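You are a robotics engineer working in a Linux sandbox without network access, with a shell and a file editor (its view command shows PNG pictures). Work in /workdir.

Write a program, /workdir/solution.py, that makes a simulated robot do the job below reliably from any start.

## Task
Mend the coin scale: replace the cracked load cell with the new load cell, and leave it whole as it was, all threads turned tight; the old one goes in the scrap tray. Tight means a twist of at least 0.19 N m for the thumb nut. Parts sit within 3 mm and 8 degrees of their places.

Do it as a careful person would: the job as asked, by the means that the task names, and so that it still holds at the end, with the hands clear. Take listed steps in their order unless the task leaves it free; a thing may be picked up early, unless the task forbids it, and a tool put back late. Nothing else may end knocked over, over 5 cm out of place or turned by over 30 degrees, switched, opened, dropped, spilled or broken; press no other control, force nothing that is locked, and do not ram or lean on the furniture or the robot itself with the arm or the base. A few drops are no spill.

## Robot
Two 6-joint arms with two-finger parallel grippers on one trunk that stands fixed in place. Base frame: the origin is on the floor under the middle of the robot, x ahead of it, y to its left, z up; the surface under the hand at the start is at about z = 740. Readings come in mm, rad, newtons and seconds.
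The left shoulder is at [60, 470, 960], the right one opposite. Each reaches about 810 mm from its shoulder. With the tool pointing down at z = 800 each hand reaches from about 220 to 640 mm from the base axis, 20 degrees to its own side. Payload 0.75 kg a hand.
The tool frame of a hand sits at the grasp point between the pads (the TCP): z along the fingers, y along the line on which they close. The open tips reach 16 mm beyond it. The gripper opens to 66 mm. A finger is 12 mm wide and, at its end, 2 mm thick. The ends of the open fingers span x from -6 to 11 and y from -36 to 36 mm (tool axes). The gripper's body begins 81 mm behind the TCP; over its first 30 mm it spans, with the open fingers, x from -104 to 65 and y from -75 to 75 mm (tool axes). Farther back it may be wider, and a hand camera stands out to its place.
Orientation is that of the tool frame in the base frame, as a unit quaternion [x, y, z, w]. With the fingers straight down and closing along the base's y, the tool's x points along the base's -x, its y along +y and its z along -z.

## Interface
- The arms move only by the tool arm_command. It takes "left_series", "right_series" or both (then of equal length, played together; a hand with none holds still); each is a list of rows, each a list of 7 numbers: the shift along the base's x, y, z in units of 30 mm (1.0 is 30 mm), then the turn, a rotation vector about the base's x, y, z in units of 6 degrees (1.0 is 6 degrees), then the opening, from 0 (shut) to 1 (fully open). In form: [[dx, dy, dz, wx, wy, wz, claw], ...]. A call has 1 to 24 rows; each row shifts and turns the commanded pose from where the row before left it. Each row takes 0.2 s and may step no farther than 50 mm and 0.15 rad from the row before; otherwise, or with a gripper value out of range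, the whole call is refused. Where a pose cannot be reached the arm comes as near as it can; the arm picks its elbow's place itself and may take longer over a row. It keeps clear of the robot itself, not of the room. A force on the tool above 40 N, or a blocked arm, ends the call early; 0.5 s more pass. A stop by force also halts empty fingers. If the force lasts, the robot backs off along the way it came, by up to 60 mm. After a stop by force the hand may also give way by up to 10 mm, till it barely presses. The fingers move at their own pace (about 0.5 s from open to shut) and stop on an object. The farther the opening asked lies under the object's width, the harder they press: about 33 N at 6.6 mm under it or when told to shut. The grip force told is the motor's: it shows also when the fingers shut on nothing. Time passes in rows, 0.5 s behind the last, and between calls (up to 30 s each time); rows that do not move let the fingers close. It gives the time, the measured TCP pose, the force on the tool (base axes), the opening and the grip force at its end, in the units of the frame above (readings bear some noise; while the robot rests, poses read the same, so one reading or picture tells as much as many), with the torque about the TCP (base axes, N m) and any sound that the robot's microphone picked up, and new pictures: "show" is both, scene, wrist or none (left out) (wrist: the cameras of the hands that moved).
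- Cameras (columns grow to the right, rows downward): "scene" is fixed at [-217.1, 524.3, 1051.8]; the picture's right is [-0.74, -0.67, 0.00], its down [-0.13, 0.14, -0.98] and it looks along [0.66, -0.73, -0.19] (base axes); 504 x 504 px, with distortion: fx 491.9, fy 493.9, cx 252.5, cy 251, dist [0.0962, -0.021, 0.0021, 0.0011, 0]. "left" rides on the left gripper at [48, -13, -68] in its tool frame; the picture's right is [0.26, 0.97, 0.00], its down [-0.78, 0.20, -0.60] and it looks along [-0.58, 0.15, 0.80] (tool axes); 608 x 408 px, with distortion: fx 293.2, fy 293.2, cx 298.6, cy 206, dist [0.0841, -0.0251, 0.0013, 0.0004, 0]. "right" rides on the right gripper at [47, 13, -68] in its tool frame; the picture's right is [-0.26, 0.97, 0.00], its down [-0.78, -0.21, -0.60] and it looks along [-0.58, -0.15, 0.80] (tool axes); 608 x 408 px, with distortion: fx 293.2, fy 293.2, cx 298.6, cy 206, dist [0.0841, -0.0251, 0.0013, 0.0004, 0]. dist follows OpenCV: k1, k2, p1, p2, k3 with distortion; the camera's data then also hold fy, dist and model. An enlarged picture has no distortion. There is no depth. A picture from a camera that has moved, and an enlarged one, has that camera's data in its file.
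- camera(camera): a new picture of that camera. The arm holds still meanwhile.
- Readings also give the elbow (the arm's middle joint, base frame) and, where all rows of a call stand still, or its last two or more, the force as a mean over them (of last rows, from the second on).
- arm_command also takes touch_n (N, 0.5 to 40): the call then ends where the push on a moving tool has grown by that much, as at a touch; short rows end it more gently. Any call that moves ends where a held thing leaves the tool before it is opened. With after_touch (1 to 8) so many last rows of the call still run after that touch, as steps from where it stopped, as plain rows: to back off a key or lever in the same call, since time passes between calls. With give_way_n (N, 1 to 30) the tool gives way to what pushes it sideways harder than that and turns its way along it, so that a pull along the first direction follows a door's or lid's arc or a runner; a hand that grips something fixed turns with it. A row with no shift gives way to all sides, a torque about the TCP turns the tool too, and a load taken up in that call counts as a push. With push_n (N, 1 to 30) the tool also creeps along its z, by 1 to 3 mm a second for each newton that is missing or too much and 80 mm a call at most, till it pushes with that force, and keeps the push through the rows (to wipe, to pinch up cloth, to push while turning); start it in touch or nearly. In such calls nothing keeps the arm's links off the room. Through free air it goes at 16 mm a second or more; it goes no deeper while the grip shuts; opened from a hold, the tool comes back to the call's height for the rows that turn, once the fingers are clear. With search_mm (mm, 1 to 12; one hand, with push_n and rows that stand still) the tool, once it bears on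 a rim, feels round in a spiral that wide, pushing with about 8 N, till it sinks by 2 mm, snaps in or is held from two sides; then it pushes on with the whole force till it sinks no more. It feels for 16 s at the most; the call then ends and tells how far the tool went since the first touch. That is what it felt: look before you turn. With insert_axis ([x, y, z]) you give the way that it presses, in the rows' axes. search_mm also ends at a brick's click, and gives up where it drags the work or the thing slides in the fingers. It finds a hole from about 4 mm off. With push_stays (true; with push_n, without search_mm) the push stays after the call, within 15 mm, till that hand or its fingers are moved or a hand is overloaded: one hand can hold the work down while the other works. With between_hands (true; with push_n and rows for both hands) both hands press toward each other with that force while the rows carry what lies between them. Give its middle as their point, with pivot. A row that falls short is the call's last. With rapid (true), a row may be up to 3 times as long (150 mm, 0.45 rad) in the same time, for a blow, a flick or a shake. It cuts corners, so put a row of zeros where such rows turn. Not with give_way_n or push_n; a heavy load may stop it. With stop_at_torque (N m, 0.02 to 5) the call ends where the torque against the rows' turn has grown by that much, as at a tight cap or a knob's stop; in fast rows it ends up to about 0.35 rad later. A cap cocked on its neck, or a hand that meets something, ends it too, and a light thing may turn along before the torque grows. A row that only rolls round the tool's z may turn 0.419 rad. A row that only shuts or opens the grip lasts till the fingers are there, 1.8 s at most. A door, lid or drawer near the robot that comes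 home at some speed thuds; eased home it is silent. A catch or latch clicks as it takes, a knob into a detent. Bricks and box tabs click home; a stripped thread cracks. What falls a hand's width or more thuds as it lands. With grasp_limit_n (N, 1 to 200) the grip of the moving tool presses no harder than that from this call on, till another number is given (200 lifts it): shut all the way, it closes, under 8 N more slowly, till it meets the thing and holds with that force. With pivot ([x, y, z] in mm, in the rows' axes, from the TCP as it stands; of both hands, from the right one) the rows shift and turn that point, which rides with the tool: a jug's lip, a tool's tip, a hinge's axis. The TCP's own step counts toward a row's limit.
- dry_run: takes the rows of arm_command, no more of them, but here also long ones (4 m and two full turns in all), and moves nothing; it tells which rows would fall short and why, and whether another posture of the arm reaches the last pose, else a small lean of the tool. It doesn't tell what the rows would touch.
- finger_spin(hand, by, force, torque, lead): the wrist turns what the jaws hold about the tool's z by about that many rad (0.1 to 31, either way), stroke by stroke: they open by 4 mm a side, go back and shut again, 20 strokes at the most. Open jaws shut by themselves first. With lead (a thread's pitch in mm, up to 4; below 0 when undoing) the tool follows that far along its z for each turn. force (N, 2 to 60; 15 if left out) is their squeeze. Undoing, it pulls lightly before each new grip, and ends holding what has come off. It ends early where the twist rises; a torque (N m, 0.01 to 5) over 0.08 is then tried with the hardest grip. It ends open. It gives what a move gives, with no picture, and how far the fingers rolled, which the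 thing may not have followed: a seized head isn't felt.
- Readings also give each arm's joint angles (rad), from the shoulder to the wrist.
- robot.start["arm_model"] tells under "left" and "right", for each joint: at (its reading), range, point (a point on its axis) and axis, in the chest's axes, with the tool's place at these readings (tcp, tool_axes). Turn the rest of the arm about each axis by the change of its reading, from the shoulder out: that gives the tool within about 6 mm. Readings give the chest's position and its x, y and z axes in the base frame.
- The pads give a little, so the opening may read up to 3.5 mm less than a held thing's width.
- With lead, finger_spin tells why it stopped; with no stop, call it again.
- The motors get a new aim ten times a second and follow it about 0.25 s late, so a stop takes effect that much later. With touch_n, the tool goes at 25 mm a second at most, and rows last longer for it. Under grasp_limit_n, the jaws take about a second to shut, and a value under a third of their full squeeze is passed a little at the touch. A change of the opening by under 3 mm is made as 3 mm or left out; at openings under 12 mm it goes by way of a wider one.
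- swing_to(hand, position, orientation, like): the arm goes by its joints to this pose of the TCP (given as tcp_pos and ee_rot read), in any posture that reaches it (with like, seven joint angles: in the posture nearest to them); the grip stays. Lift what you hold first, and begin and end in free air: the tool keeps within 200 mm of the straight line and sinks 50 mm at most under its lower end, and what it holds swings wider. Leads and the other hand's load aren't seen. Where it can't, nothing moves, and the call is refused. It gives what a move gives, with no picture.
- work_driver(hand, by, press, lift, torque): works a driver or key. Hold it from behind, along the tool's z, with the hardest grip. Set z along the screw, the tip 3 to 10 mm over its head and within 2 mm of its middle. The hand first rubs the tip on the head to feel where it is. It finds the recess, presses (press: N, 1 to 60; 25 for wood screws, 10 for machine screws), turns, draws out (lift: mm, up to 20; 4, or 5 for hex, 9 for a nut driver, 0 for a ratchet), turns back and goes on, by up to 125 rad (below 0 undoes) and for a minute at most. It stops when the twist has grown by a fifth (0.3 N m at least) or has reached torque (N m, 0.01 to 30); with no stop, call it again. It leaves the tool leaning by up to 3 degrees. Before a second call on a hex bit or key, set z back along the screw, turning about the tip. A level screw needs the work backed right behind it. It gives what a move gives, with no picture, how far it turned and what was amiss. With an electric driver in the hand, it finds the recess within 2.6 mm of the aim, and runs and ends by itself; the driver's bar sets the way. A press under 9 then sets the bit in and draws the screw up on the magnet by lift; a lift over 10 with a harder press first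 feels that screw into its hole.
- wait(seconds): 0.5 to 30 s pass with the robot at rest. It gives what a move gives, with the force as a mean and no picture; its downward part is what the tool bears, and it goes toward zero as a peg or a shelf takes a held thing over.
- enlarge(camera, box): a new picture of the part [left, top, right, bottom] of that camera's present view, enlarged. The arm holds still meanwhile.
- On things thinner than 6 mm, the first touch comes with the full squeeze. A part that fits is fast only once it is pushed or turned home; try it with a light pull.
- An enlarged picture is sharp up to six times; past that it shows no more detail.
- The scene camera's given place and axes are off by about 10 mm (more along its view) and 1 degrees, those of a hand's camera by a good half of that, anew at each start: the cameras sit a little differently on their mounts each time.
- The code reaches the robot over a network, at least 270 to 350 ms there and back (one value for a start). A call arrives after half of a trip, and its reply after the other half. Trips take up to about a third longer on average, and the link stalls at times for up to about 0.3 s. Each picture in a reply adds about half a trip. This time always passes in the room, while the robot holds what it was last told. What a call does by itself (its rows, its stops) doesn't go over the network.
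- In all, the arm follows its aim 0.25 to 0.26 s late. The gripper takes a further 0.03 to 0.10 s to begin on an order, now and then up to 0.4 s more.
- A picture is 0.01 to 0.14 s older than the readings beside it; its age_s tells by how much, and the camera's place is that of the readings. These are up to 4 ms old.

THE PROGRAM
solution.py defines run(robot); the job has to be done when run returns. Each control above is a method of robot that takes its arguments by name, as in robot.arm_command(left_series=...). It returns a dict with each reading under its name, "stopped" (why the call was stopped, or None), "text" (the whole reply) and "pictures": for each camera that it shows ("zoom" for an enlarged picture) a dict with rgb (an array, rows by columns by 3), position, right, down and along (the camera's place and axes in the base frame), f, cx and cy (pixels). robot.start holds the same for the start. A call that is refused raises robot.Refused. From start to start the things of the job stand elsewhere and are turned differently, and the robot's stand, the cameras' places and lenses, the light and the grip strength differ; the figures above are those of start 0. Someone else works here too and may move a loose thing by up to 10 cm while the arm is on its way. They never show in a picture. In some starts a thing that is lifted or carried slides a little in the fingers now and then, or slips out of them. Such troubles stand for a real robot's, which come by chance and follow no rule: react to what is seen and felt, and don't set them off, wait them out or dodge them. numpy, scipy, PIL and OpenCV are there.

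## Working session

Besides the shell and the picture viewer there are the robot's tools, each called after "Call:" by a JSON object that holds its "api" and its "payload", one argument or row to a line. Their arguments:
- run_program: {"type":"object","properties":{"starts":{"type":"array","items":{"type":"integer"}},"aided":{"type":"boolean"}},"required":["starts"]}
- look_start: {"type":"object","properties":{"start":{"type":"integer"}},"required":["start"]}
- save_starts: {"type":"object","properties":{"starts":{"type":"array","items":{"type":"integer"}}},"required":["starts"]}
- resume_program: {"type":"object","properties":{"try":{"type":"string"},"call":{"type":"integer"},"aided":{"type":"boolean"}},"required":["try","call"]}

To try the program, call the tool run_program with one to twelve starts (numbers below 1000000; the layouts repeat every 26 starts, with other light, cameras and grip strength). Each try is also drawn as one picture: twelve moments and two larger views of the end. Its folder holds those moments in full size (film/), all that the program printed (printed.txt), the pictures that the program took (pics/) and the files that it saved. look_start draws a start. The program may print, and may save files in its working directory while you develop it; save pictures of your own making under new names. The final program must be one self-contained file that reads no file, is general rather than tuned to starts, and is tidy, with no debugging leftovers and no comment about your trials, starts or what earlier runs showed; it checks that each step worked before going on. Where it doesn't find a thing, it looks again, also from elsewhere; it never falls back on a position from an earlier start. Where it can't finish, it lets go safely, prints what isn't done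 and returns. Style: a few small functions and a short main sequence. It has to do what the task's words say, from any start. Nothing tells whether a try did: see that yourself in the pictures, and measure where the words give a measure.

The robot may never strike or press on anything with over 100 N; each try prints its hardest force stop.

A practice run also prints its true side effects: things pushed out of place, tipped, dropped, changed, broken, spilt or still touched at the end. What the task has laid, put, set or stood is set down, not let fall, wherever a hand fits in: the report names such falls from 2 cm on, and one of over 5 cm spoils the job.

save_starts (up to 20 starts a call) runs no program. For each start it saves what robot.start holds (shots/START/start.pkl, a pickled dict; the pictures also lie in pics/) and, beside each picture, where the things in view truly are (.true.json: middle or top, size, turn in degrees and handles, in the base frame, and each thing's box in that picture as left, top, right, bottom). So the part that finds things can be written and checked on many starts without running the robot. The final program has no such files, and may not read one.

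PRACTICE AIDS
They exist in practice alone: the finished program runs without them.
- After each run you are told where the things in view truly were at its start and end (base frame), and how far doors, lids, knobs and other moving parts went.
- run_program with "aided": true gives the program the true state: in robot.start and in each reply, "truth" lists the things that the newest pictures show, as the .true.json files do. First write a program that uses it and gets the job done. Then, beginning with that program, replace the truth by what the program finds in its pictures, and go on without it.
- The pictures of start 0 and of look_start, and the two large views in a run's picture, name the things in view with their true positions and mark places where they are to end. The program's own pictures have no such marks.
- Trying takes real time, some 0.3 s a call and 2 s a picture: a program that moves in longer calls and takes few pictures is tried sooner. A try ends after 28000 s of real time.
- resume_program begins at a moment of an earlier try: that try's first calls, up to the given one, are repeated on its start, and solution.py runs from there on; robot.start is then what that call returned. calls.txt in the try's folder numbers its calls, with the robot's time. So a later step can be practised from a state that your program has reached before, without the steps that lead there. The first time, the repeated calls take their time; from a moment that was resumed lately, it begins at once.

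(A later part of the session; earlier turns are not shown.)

```bash
cd /workdir; wc -l src/*.py; cat src/10*.py src/20*.py
```

```text
  163 src/10_geometry.py
   48 src/20_models.py
  202 src/30_photo.py
  238 src/40_arm.py
  313 src/50_bench.py
  364 src/60_skills.py
  136 src/70_nuts.py
  108 src/80_main.py
 1572 total
import copy
from functools import lru_cache
from itertools import islice, product

import cv2
import numpy as np
from scipy.spatial import ConvexHull
from scipy.spatial.transform import Rotation

inv, norm, SAME = np.linalg.inv, np.linalg.norm, np.eye(4)


# ---------------------------------------------------------------- poses (4 x 4; mm, degrees)

def pose(shift=(0, 0, 0), turn=(0, 0, 0)):
    T = np.eye(4)
    T[:3, :3], T[:3, 3] = cv2.Rodrigues(np.radians(np.array(turn, float)))[0], shift
    return T


def at(x=0, y=0, z=0, yaw=0):
    return pose((x, y, z), (0, 0, yaw))


def turn_of(T):
    return Rotation.from_matrix(T[:3, :3]).as_rotvec(degrees=True)


def six(T):
    return np.r_[T[:3, 3], turn_of(T)]


def gap(A, B):
    """The shift and turn, in the outer axes, that take pose A to pose B."""
    return np.r_[B[:3, 3] - A[:3, 3], turn_of(B @ inv(A))]


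def nudged(T, step):
    """The pose T after a shift, and a turn about its own origin, both in the outer axes."""
    return pose(T[:3, 3] + step[:3], step[3:]) @ pose(-T[:3, 3]) @ T


def carry(T, points):
    return np.asarray(points, float) @ T[:3, :3].T + T[:3, 3]


def raised(T, height):
    return at(z=height) @ T


def yaw_of(T):
    return np.degrees(np.arctan2(T[1, 0] - T[0, 1], T[0, 0] + T[1, 1]))


def levelled(T):
    return at(*T[:3, 3], yaw_of(T))


def tilt_of(T):
    return np.degrees(np.arccos(np.clip(T[2, 2], -1, 1)))


# ---------------------------------------------------------------- shapes

def ring(x, y, z, half_x, half_y, radius=0, steps=6):
    """The outline of a level rectangle with round corners."""
    points = []
    for k, (sx, sy) in enumerate([(1, 1), (-1, 1), (-1, -1), (1, -1)]):
        for a in (k + np.linspace(0, 1, steps + 1 if radius else 1)) * np.pi / 2:
            points.append((x + sx * (half_x - radius) + radius * np.cos(a),
                           y + sy * (half_y - radius) + radius * np.sin(a), z))
    return np.array(points)


def circle(x, y, z, radius):
    return ring(x, y, z, radius, radius, radius, 8 if radius > 6 else 4)


def block(x, y, half_x, half_y, bottom, top, radius=0):
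    return np.vstack([ring(x, y, z, half_x, half_y, radius) for z in (bottom, top)])


def slab(x, y, half_x, half_y, bottom, top, radius):
    """A block with all its edges rounded."""
    rings = []
    for a in np.radians([0, 30, 60, 90]):
        out, rise = radius * np.cos(a) + 0.05, radius * (1 - np.sin(a))
        rings += [ring(x, y, z, half_x - radius + out, half_y - radius + out, out, 3)
                  for z in (bottom + rise, top - rise)]
    return np.vstack(rings)


def post(x, y, radius, bottom, top):
    return np.vstack([circle(x, y, z, radius) for z in (bottom, top)])


def pin(x, y, radius, bottom, top):
    """A post with a round tip."""
    return np.vstack([post(x, y, radius, bottom, top - radius), circle(x, y, top - 0.4 * radius, 0.8 * radius),
                      circle(x, y, top, 0.3 * radius)])


class Shape:
    """Convex solids and outlines drawn on them, as the edge points that a camera can see."""

    def __init__(self, solids, outlines=(), spacing=2.0, above=-np.inf):
        self.corners, self.planes, edges = [np.array(s, float) for s in solids], [], []
        for points in self.corners:
            hull = ConvexHull(points)
            self.planes.append(np.unique(hull.equations.round(5), axis=0))
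            for i, j in ((i, j) for i, near in enumerate(hull.neighbors) for j in near if i < j):
                n, m = hull.equations[[i, j], :3]
                if n @ m < 0.9995:
                    a, b = points[np.intersect1d(hull.simplices[i], hull.simplices[j])]
                    edges.append((a, b, n, m, n @ m < 0.8))
        for line, n in outlines:
            edges += [(a, b, n, n, True) for a, b in zip(line, np.roll(line, 1, 0)) if norm(a - b) > 1e-6]
        rows = []
        for a, b, n, m, sharp in edges:
            count = int(np.ceil(norm(b - a) / spacing))
            rows += [np.r_[a + (b - a) * (k + 0.5) / count, (b - a) / count, n, m, sharp] for k in range(count)]
        rows = np.array([row for row in rows if row[2] > above])
        self.points, self.steps, self.sharp = rows[:, :3], rows[:, 3:6], rows[:, 12] > 0
        self.normals, self.half = rows[:, 6:12].reshape(-1, 2, 3), np.ptp(np.vstack(solids), axis=0) / 2
        self.middle = np.vstack(solids).min(0) + self.half

    def hides(self, eye, points, margin=-0.25):
        """Which points lie behind the solids, grown by margin, as seen from eye."""
        hidden = np.zeros(len(points), bool)
        for planes in self.planes:
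            start = planes[:, :3] @ eye + planes[:, 3] - margin
            slope = (points - eye) @ planes[:, :3].T
            cut = -start / np.where(np.abs(slope) < 1e-9, 1e-9, slope)
            enter = np.where(slope < 0, cut, 0).max(1).clip(0)
            hidden |= enter < np.where(slope >= 0, cut, 1).min(1).clip(None, 1)
        return hidden

    def holds(self, points, margin):
        """Whether any of the points lies in the solids, grown by margin."""
        points = points[(np.abs(points - self.middle) < self.half + margin).all(1)]
        return len(points) > 0 and any(((points @ p[:, :3].T + p[:, 3]).max(1) < margin).any() for p in self.planes)

    def touches(self, other, T, margin):
        """Whether it comes that near to another shape, whose pose in its axes is T."""
        apart = np.abs(carry(T, other.middle) - self.middle) - self.half - np.abs(T[:3, :3]) @ other.half
        return apart.max() < margin and (
            self.holds(carry(T, other.points), margin) or other.holds(carry(inv(T), self.points), margin))

    def seen_from(self, eye):
        facing = np.einsum('ijk,ik->ij', self.normals, eye - self.points) > 0
        index = np.flatnonzero(np.where(self.sharp, facing.any(1), facing[:, 0] != facing[:, 1]))
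        return index[~self.hides(eye, self.points[index])]


def joined(placed):
    """One shape out of several (shape, pose)."""
    whole = copy.copy(placed[0][0])
    whole.planes = [planes @ inv(T) for shape, T in placed for planes in shape.planes]
    whole.points = np.vstack([carry(T, shape.points) for shape, T in placed])
    whole.steps = np.vstack([shape.steps @ T[:3, :3].T for shape, T in placed])
    whole.normals = np.vstack([shape.normals @ T[:3, :3].T for shape, T in placed])
    whole.sharp = np.concatenate([shape.sharp for shape, _ in placed])
    return whole
# ---------------------------------------------------------------- the things, in their own axes
# The scale's axes start on the board under the middle of its base; y runs toward the clamp.

UP, DOWN = np.array([0, 0, 1.0]), pose(turn=(0, 180, 0))
STUD_X, STUD_Y, STUD_TOP = 28, 72, 68
ON_PINS, ON_CELL, ON_CARRIER, IN_TRAY = at(0, 27, 28), at(0, -52, 22), at(z=11.9), at(z=4)
THREAD, PITCH = 6, 1

BASE = Shape([slab(0, 0, 68, 108.1, 3.3, 15.9, 3.8), slab(0, 71.9, 37.9, 21.9, 14, 28, 1.2),
              slab(-53.2, -33, 12.9, 64.9, 13, 24.6, 1.9), post(0, -25, 5.9, 15.9, 26.4)]
             + [block(s * 72.2, 0, 3.8, 64.5, 0, 4.4) for s in (-1, 1)]
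             + [block(0, s * 112.4, 40.7, 3.6, 0, 4.4) for s in (-1, 1)]
             + [post(s * STUD_X, STUD_Y, 2.9, 28, STUD_TOP) for s in (-1, 1)]
             + [pin(0, STUD_Y + s * 12, 3, 28, 38) for s in (-1, 1)],
             [(ring(-53.2, -0.9, 24.9, 7.6, 24.9, 1.5), UP), (ring(0, STUD_Y, 28, 5.9, 5.9), UP)], above=5)
CELL = Shape([block(0, 0, 10.9, 64.85, 0, 22), block(0, -52, 5, 5, 22, 32.5)],
             [(circle(0, y, 22, 3.6), UP) for y in (33, 57)]
             + [(ring(0, 0, 22, 8, 15), UP), (ring(0, -30, 22, 9, 13), UP)])
LABELS = np.array([(x, y, 22) for x, y in product((-6, 0, 6), range(-41, -17, 3))]
                  + [(x, y, z) for x, y, z in product((-10.9, 10.9), range(-48, -26, 3), (5, 11, 17))])
PLATE = Shape([block(0, 0, 13.85, 38.85, 0.25, 8.7)],
              [(circle(0, y, z, 4), n) for y in (-STUD_X, STUD_X) for z, n in ((8.7, UP), (0.25, -UP))])
NUT = Shape([post(0, 0, 12.87, 5.4, 11.65), post(0, 0, 12.12, 4, 13), post(0, 0, 6.9, 0, 4)],
            [(circle(0, 0, 13, 3.4), UP), (circle(0, 0, 0, 4.4), -UP)])
CARRIER = Shape([block(0, 0, 15, 29.95, 0, 18.6)], [(ring(0, 0, 0, 5.8, 5.8), -UP)])
SCOOP = Shape([np.vstack([block(0, 0, 28, 51.4, 12.9, 27.2, 10.3), ring(0, 0, 8.9, 26.1, 49.5, 8.4)]),
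               block(0, 0, 16.5, 32.4, 0, 8.9)])
TRAY = Shape([block(0, 0, 50, 95, 0, 4)] + [block(s * 48.5, 0, 1.5, 88, 4, 30) for s in (-1, 1)]
             + [block(0, s * 93.5, 43, 1.5, 4, 30) for s in (-1, 1)], spacing=4, above=29)

FINGER = np.array([(-1.9, 0.25, 16.9), (8, 0.25, 16.9), (-1.9, 1.8, 16.9), (8, 1.8, 16.9),
                   (-20.6, 5.25, -36.3), (18.7, 5.25, -36.3), (-20.6, 24.6, -36.3), (18.7, 24.6, -36.3),
                   (-26, 7, -56), (26, 7, -51), (-26, 32, -56), (26, 32, -51)])
PALM = Shape([block(0, 0, 32, 75, -111, -78), block(-65, 0, 40, 35, -140, -81), block(50, 0, 16, 30, -90, -56)],
             spacing=8)
BEHIND = Shape([[(x, y, z) for x, z in ((110, -20), (310, 340), (500, 340), (500, -20)) for y in (-600, 600)]],
               spacing=200)


def over_ground(points):
    """How high the points are above the board or, beside it, the table."""
    return points[:, 2] + 9 * (np.abs(points[:, :2] - (-45, 0)) > (145, 370)).any(1)


@lru_cache(maxsize=None)
def fingers(width, corners=len(FINGER)):
    """Both fingers in the tool's axes; the first eight corners are the wedges that the camera sees."""
    return Shape([(FINGER[:corners] + [0, width / 2, 0]) * [1, side, 1] for side in (1, -1)], above=-31)
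```

```bash
cd /workdir; cat src/60*.py
```

```text
# ---------------------------------------------------------------- planning a grip and a way

LEANS, STEEP = (0, 8, -8, 16, -16, 24, -24, 30, -30), (35, -35, 40, -40, 45, -45, 50, -50, 55, -55)


def clashes(bench, arm, T, width, but=(), tight=False):
    """Whether the hand at this pose would touch the table, a thing, the robot's stand or what stands behind."""
    for part, margin in ((fingers(min(width, 66)), 1.5 - 2.5 * tight), (PALM, 6 - 3 * tight)):
        points = carry(T, part.points)
        x, _, z = carry(inv(arm.base), points).T
        if over_ground(points).min() < 5 * min(margin, 0) or BEHIND.holds(points, -45 * tight) or any((x < 200) & (z < 850)):
            return True
        if any(part.touches(shape, inv(T) @ P, margin) for shape, P in bench.obstacles(but)):
            return True
    return False


def leeway(bench, arm, thing, grip, place):
    """By how much the fingers can open round the thing at that place; 0 where they do not fit."""
    for spare in (14, 7):
        if not clashes(bench, arm, place @ grip, thing.across(grip) + spare, [thing], spare < 14):
            return spare
    return 0


def grip_on(thing, yaw, y, lean, rest=SAME):
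    """The tool's pose in the thing's axes, when that lies in one of its rests."""
    T, spot = upright(0, 0, 0, yaw, lean), carry(rest @ thing.middle, (0, y, 0))
    low = thing.low if tilt_of(rest) < 45 else max(1.5, spot[2] - 6)
    return inv(rest) @ at(*(spot - carry(T, (0, 0, 12)))[:2], low - carry(T, FINGER[:2])[:, 2].min()) @ T


def grips_on(thing, start, leans):
    """The (cost, grip) that suit a thing as it lies at start."""
    rest = max(thing.resting(UPRIGHT + TOPPLED + ON_END), key=lambda T: T[2, :3] @ start[2, :3])
    for lean, (cost, yaw, y), turn in product(leans, thing.holds, (0, 90) if abs(rest[2, 1]) > 0.5 else (0,)):
        grip = grip_on(thing, yaw + turn, y, lean, rest)
        if thing.face(grip[:3, 1]) @ grip[:3, 1] > 0.99:
            T = start @ grip
            yield cost + (180 - tilt_of(T)) / 10 + 5 * abs(T[2, 1]), grip


def grip_cost(bench, arm, thing, grip, place):
    """What it costs to hold the thing at a place, and above it; inf where the arm cannot."""
    T = place @ grip
    if T[2, 2] > -0.55 or abs(T[2, 1]) > 0.6:
        return np.inf
    strain = arm.strain(raised(T, min(45, max(20, 88 - place[2, 3]))))
    return strain + {14: 0, 7: 5, 0: np.inf}[leeway(bench, arm, thing, grip, place)] if strain < np.inf else np.inf


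def best_place(bench, arm, thing, grip, places, limit=np.inf):
    """The cheapest (cost, pose) of the places, given alike, for this grip; its cost has to stay under limit."""
    best = np.inf, None
    for extra, place in sorted(places, key=lambda p: p[0]):
        if extra >= min(limit, best[0]):
            break
        best = min(best, (extra + grip_cost(bench, arm, thing, grip, place), place), key=lambda p: p[0])
    return best


def plan(bench, thing, start, places, leans=LEANS):
    """The best (cost, arm, grip, place) to take a thing from start to one of the places."""
    best, least = (np.inf, None, None, None), min((cost for cost, _ in places), default=np.inf)
    for (cost, grip), arm in product(sorted(grips_on(thing, start, leans), key=lambda g: g[0]), bench.arms):
        if cost + least < best[0]:
            cost += grip_cost(bench, arm, thing, grip, start)
        if cost + least < best[0]:
            extra, place = best_place(bench, arm, thing, grip, places, best[0] - cost)
            best = min(best, (cost + extra, arm, grip, place), key=lambda p: p[0])
    return best


def free_places(bench, thing, yaws, turns=UPRIGHT):
    """The poses on the board, after these turns, that leave room for the thing and the fingers."""
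    free, places = bench.free.astype(np.uint8), []
    for shape, P in bench.obstacles([thing]):
        cv2.fillConvexPoly(free, cv2.convexHull(bench.cells(carry(P, shape.points))[:, ::-1].copy()), 0)
    for T in (at(yaw=yaw) @ rest for yaw, rest in product(yaws, thing.resting(turns))):
        half = np.abs(carry(T, thing.shape.points)[:, :2]).max(0)
        size = 2 * ((half + np.where(half < 29, 20, 10)) // 4).astype(int) + 1
        room = cv2.erode(free, np.ones(size, np.uint8), borderType=cv2.BORDER_CONSTANT, borderValue=0) > 0
        places += [at(*point) @ T for point in bench.CELLS[::2, ::2][room[::2, ::2]]]
    return places


def off_middle(bench, place):
    """How far a place is from the stretch before the scale where the hands pass things on; 1 at its rim."""
    x, y, _ = place[:3, 3] - (-135, bench.arms[0].base[1, 3], 0)
    return max(abs(x) / 70, abs(y) / 160)


def parking(bench, thing, yaws, turns=UPRIGHT):
    """Free places with their cost: best close by, and out of the way."""
    return [(norm(place[:2, 3]) / 200 + 4 * (off_middle(bench, place) < 1), place)
            for place in free_places(bench, thing, yaws, turns)]


def halfway(bench, thing, turns):
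    """A few free places in the stretch where the hands pass things on."""
    return [place for yaw, turn in product(range(0, 360, 30), turns) for place in sorted(
        free_places(bench, thing, [yaw], [turn]), key=lambda T: off_middle(bench, T))[:160:20 * len(turns)]]


def route(bench, thing, places):
    """A plan for the whole way, else for a part after which another grip goes on; and whether it is whole.

    A toppled thing is stood on its end, and from there laid down upright."""
    cost, *whole = plan(bench, thing, thing.pose, places)
    if cost < 7:
        return *whole, True
    for turns, leans in ((UPRIGHT, LEANS), (ON_END, STEEP), (ON_END, LEANS), (TOPPLED, STEEP)):
        goals = places[::len(places) // 30 + 1]
        places = [(plan(bench, thing, place, goals, leans)[0], place) for place in halfway(bench, thing, turns)]
        detour, *part = plan(bench, thing, thing.pose, places, LEANS + STEEP)
        if min(cost, detour) < np.inf:
            return (*whole, True) if cost < detour + 2 else (*part, False)
    thing.lose('lies where neither hand can move it')


def hand_points(bench, arm):
    """Points on the hand and its load, in the tool's axes."""
    hand = fingers(round(max(arm.width, arm.opening)))
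    return np.vstack([hand.points, *hand.corners, PALM.points] + [carry(t.pose, t.shape.points) for t in bench.load(arm)])


def check_grip(arm, thing):
    if abs(arm.width - thing.width + 0.6) > 2.5:
        thing.lose('is not in the fingers')


def check_move(bench, arm, stop):
    """A move has to run to its end, with the load still in the hand."""
    for thing in bench.load(arm):
        check_grip(arm, thing)
    if stop:
        raise Trouble(f'the {arm.name} hand was stopped on its way')


def go(bench, arm, *goals, **options):
    check_move(bench, arm, arm.move(*goals, **options))


def arch(bench, arm, way):
    """The poses of a way, raised so that the hand and its load pass over all that lies along it."""
    boxes = np.array([(c.min(0), c.max(0)) for shape, P in bench.obstacles() for c in (carry(P, c) for c in shape.corners)])
    hand, least, heights = hand_points(bench, arm), 18 if bench.load(arm) else 38, []
    for T in way:
        points = carry(T, hand)
        over = ((points[:, None, :2] > boxes[:, 0, :2] - 20) & (points[:, None, :2] < boxes[:, 1, :2] + 20)).all(2)
        heights.append(T[2, 3] + max(0, ((over * boxes[:, 1, 2]).max(1).clip(least) + 12 - points[:, 2]).max()))
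    heights = np.minimum(np.maximum.accumulate(heights), np.maximum.accumulate(heights[::-1])[::-1])
    apart = np.abs(np.subtract.outer(*[np.arange(len(way))] * 2))
    return [raised(T, z - T[2, 3]) for T, z in zip(way, (heights - 15 * (apart - 1).clip(0)).max(1))]


def travel(bench, arm, goal):
    """Go up, across and down to a pose; slowly and low with a load."""
    for other in bench.arms:
        if other is not arm:
            rest(other)
    start, pace = arm.now, 22 if bench.load(arm) else 30
    if norm(gap(start, goal)[:2]) < 15 and norm(gap(start, goal)[3:]) < 10:
        return go(bench, arm, goal)
    way = arch(bench, arm, [start] + arm.line(start, goal, pace))
    way = arm.line(start, way[0], pace) + way[1:-1] + arm.line(way[-1], goal, pace)
    check_move(bench, arm, arm.follow([arm.solve(T) for T in way]))


# ---------------------------------------------------------------- taking and setting down

def above(thing, T, clearance):
    """The tool's pose T, drawn up along the pads till the fingertips are that far above the thing."""
    up, P = UP - T[2, 1] * T[:3, 1], thing.pose @ thing.middle
    rise = P[2, 3] + np.abs(P[2, :3]) @ thing.size / 2 + clearance - carry(T, FINGER[:2])[:, 2].min()
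    return pose(up * rise / up[2]) @ T


def reach_for(bench, arm, thing, grip, spot):
    """Bring the open fingers round a thing, which spot finds anew in each picture."""
    thing.width = thing.across(grip)
    arm.opening = min(66, thing.width + max(7, leeway(bench, arm, thing, grip, thing.pose)))
    travel(bench, arm, above(thing, thing.pose @ grip, 16))
    for clearance in (5, None):
        spot(bench.look(arm))
        goal = above(thing, thing.pose @ grip, clearance) if clearance else thing.pose @ grip
        go(bench, arm, arm.run_up(goal), goal, pace=12)
        arm.trim(goal, 2 if clearance else 1.5, 3 if clearance else 1.8)


def check_hold(bench, arm, thing):
    """See how the thing sits in the fingers now; gives the picture."""
    check_grip(arm, thing)
    photo = bench.look(arm)
    if not bench.spot(arm, photo, thing, thing.squared(), HELD, 12):
        bench.spot(arm, photo, thing, thing.squared(), SLID, 50)
    return photo


def lift(bench, arm, thing):
    """Draw the gripped thing straight up, off whatever it sits on."""
    check_grip(arm, thing)
    thing.pose, thing.holder, thing.seated = inv(arm.now) @ thing.pose, arm, False
    thing.pose = thing.squared()
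    go(bench, arm, raised(arm.now, thing.depth + 12), pace=6, free=False)
    check_hold(bench, arm, thing)


def take(bench, arm, thing, grip):
    reach_for(bench, arm, thing, grip, lambda photo: thing.seated or bench.spot_lying(arm, photo, thing))
    arm.open(0)
    lift(bench, arm, thing)


def release(bench, arm, thing):
    """Let go and back off; gives a picture from there."""
    check_grip(arm, thing)
    spare = np.clip(leeway(bench, arm, thing, inv(thing.pose), arm.now @ thing.pose), 7, 12)
    thing.pose, thing.holder = arm.now @ thing.pose, None
    arm.move(above(thing, arm.now, 14), pace=15, opening=thing.width + spare)
    return bench.look(arm)


def hover(bench, arm, thing, place, height):
    travel(bench, arm, raised(place, height) @ inv(thing.pose))
    return check_hold(bench, arm, thing)


def lower(bench, arm, thing, place):
    goal = raised(place, -3) @ inv(thing.pose)
    arm.move(arm.run_up(raised(goal, 5)), goal, pace=10, free=False)
    bench.spot_lying(arm, release(bench, arm, thing), thing)


def set_down(bench, arm, thing, place):
    hover(bench, arm, thing, place, 30)
    if bench.free[tuple(bench.cells(carry(place, thing.shape.points)).T)].mean() < 0.8:
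        raise Trouble(f'the place for the {thing.name} is taken')
    lower(bench, arm, thing, place)


def park(bench, arm, thing, yaws=(0, 180, 90, -90)):
    """Set a held thing down on a free place, upright where the grip allows."""
    for turns in (UPRIGHT, ON_END, TOPPLED):
        place = best_place(bench, arm, thing, inv(thing.pose), parking(bench, thing, yaws, turns))[1]
        if place is not None:
            return set_down(bench, arm, thing, place)
    raise Trouble(f'there is no room for the {thing.name}')


def lay_in_tray(bench, arm, thing, place):
    within = inv(levelled(bench.tray.pose)) @ place
    bench.spot_lying(arm, hover(bench, arm, thing, place, 42), bench.tray)
    place = levelled(bench.tray.pose) @ within
    go(bench, arm, raised(place, 42) @ inv(thing.pose))
    lower(bench, arm, thing, place)


def bring(bench, thing, places, put=set_down):
    """Take a thing to the best of the places, in several goes where one grip does not do."""
    for _ in range(5):
        arm, grip, place, whole = route(bench, thing, places)
        take(bench, arm, thing, grip)
        if whole:
            return put(bench, arm, thing, place)
        set_down(bench, arm, thing, place)
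    raise Trouble(f'the {thing.name} did not get to its place')


# ---------------------------------------------------------------- looking for a lost thing

def lookouts(bench, arm, point, distance):
    """Poses all round a point from which the arm's camera sees it between the open fingers."""
    back, poses = pose((0.44 * distance - 48, 0, 68 - 0.9 * distance)), []
    for yaw in range(0, 360, 30):
        poses += islice((T for T in (upright(*point, yaw, lean) @ back for lean in (-10, 5, 20, 35))
                         if arm.strain(T) < 3 and not clashes(bench, arm, raised(T, -15), 66)), 1)
    return poses


def look_round(bench, point, distance):
    """Pictures of a point from three sides, by the arm that gets round it best."""
    arm, poses = max(((arm, lookouts(bench, arm, point, distance)) for arm in bench.arms), key=lambda choice: len(choice[1]))
    sights = []
    for T in sorted(poses[::max(1, len(poses) // 3)][:3], key=lambda T: arm.solve(T)[5]):
        arm.opening = 66
        travel(bench, arm, T)
        sights.append(bench.sight(arm))
    return sights


def search(bench, thing):
    """Look for a lost thing round the place where it was, then farther and farther off, and again from close by."""
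    turns = UPRIGHT if thing is bench.tray else UPRIGHT + TOPPLED + ON_END[:1]
    last = carry(thing.pose, thing.middle[:3, 3])[:2]
    for spot in [last, *sorted(product((-150, -30, 90), range(-320, 321, 160)), key=lambda spot: norm(spot - last))]:
        sights = look_round(bench, (*spot, 20), 240)
        if sights and discover(thing, sights, spot, 170, turns):
            middle, size = carry(thing.pose, thing.middle[:3, 3]), norm(thing.size)
            if discover(thing, look_round(bench, middle, 115 + 0.6 * size) or sights, middle[:2], size, turns):
                thing.lost = False
                return
    raise Trouble(f'the {thing.name} is nowhere to be seen')


# ---------------------------------------------------------------- fitting a thing on its pins, studs or peg

def height_over(bench, arm, thing, seat):
    check_hold(bench, arm, thing)
    return gap(seat, arm.now @ thing.pose)[2]


def align(bench, arm, thing, seat):
    """Bring a held thing just above the start of its way down onto its seat."""
    goal = raised(seat, thing.depth + 4) @ inv(thing.pose)
    go(bench, arm, arm.run_up(goal), goal, pace=6)
    for _ in range(4):
        check_hold(bench, arm, thing)
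        if arm.trim(raised(seat, thing.depth + 4) @ inv(thing.pose), 0.7, 2.2):
            return


def engage(bench, arm, thing, seat):
    """Press the thing lightly on, and rub it round where it does not drop in; tells whether it has."""
    start = arm.now
    down = height_over(bench, arm, thing, seat) - thing.depth + 5
    arm.press(raised(start, -down * t) for t in (0.3, 0.6, 0.8, 1))
    for radius in (2, 4):
        if height_over(bench, arm, thing, seat) < thing.depth - 1.7:
            return True
        spiral = [at(r * np.cos(a), r * np.sin(a), -down) @ start
                  for r, a in zip(np.r_[np.linspace(radius / 2, radius, 15), 0], np.arange(16) * 0.85)]
        arm.press(spiral)
    return height_over(bench, arm, thing, seat) < thing.depth - 1.7


def push_home(bench, arm, thing, seat):
    """Slide the thing the rest of its way down; tells whether it got there."""
    for _ in range(2):
        arm.move(raised(arm.now, -gap(seat, arm.now @ thing.pose)[2] - 3), pace=4, free=False)
        if height_over(bench, arm, thing, seat) < 2:
            return True
    return False


def insert(bench, arm, thing, seat):
    for _ in range(4):
        align(bench, arm, thing, seat)
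        if engage(bench, arm, thing, seat) and (thing.shape is NUT or push_home(bench, arm, thing, seat)):
            return
        bench.jolt(0.5)
        go(bench, arm, raised(arm.now, thing.depth + 12 - gap(seat, arm.now @ thing.pose)[2]), pace=6, free=False)
        check_hold(bench, arm, thing)
    raise Trouble(f'the {thing.name} did not go onto its seat')


def seat_on(bench, arm, thing, seat):
    """Fit a held thing on its seat, after a last look at the thing that bears it."""
    photo, under = hover(bench, arm, thing, seat, thing.depth + 14), thing.under
    if under and bench.spot(arm, photo, under, under.pose, SEATED):
        under.snug()
    insert(bench, arm, thing, thing.seat)
    if not bench.spot(arm, release(bench, arm, thing), thing, thing.seat, SEATED) or not thing.sits:
        thing.lose('does not sit right')
```

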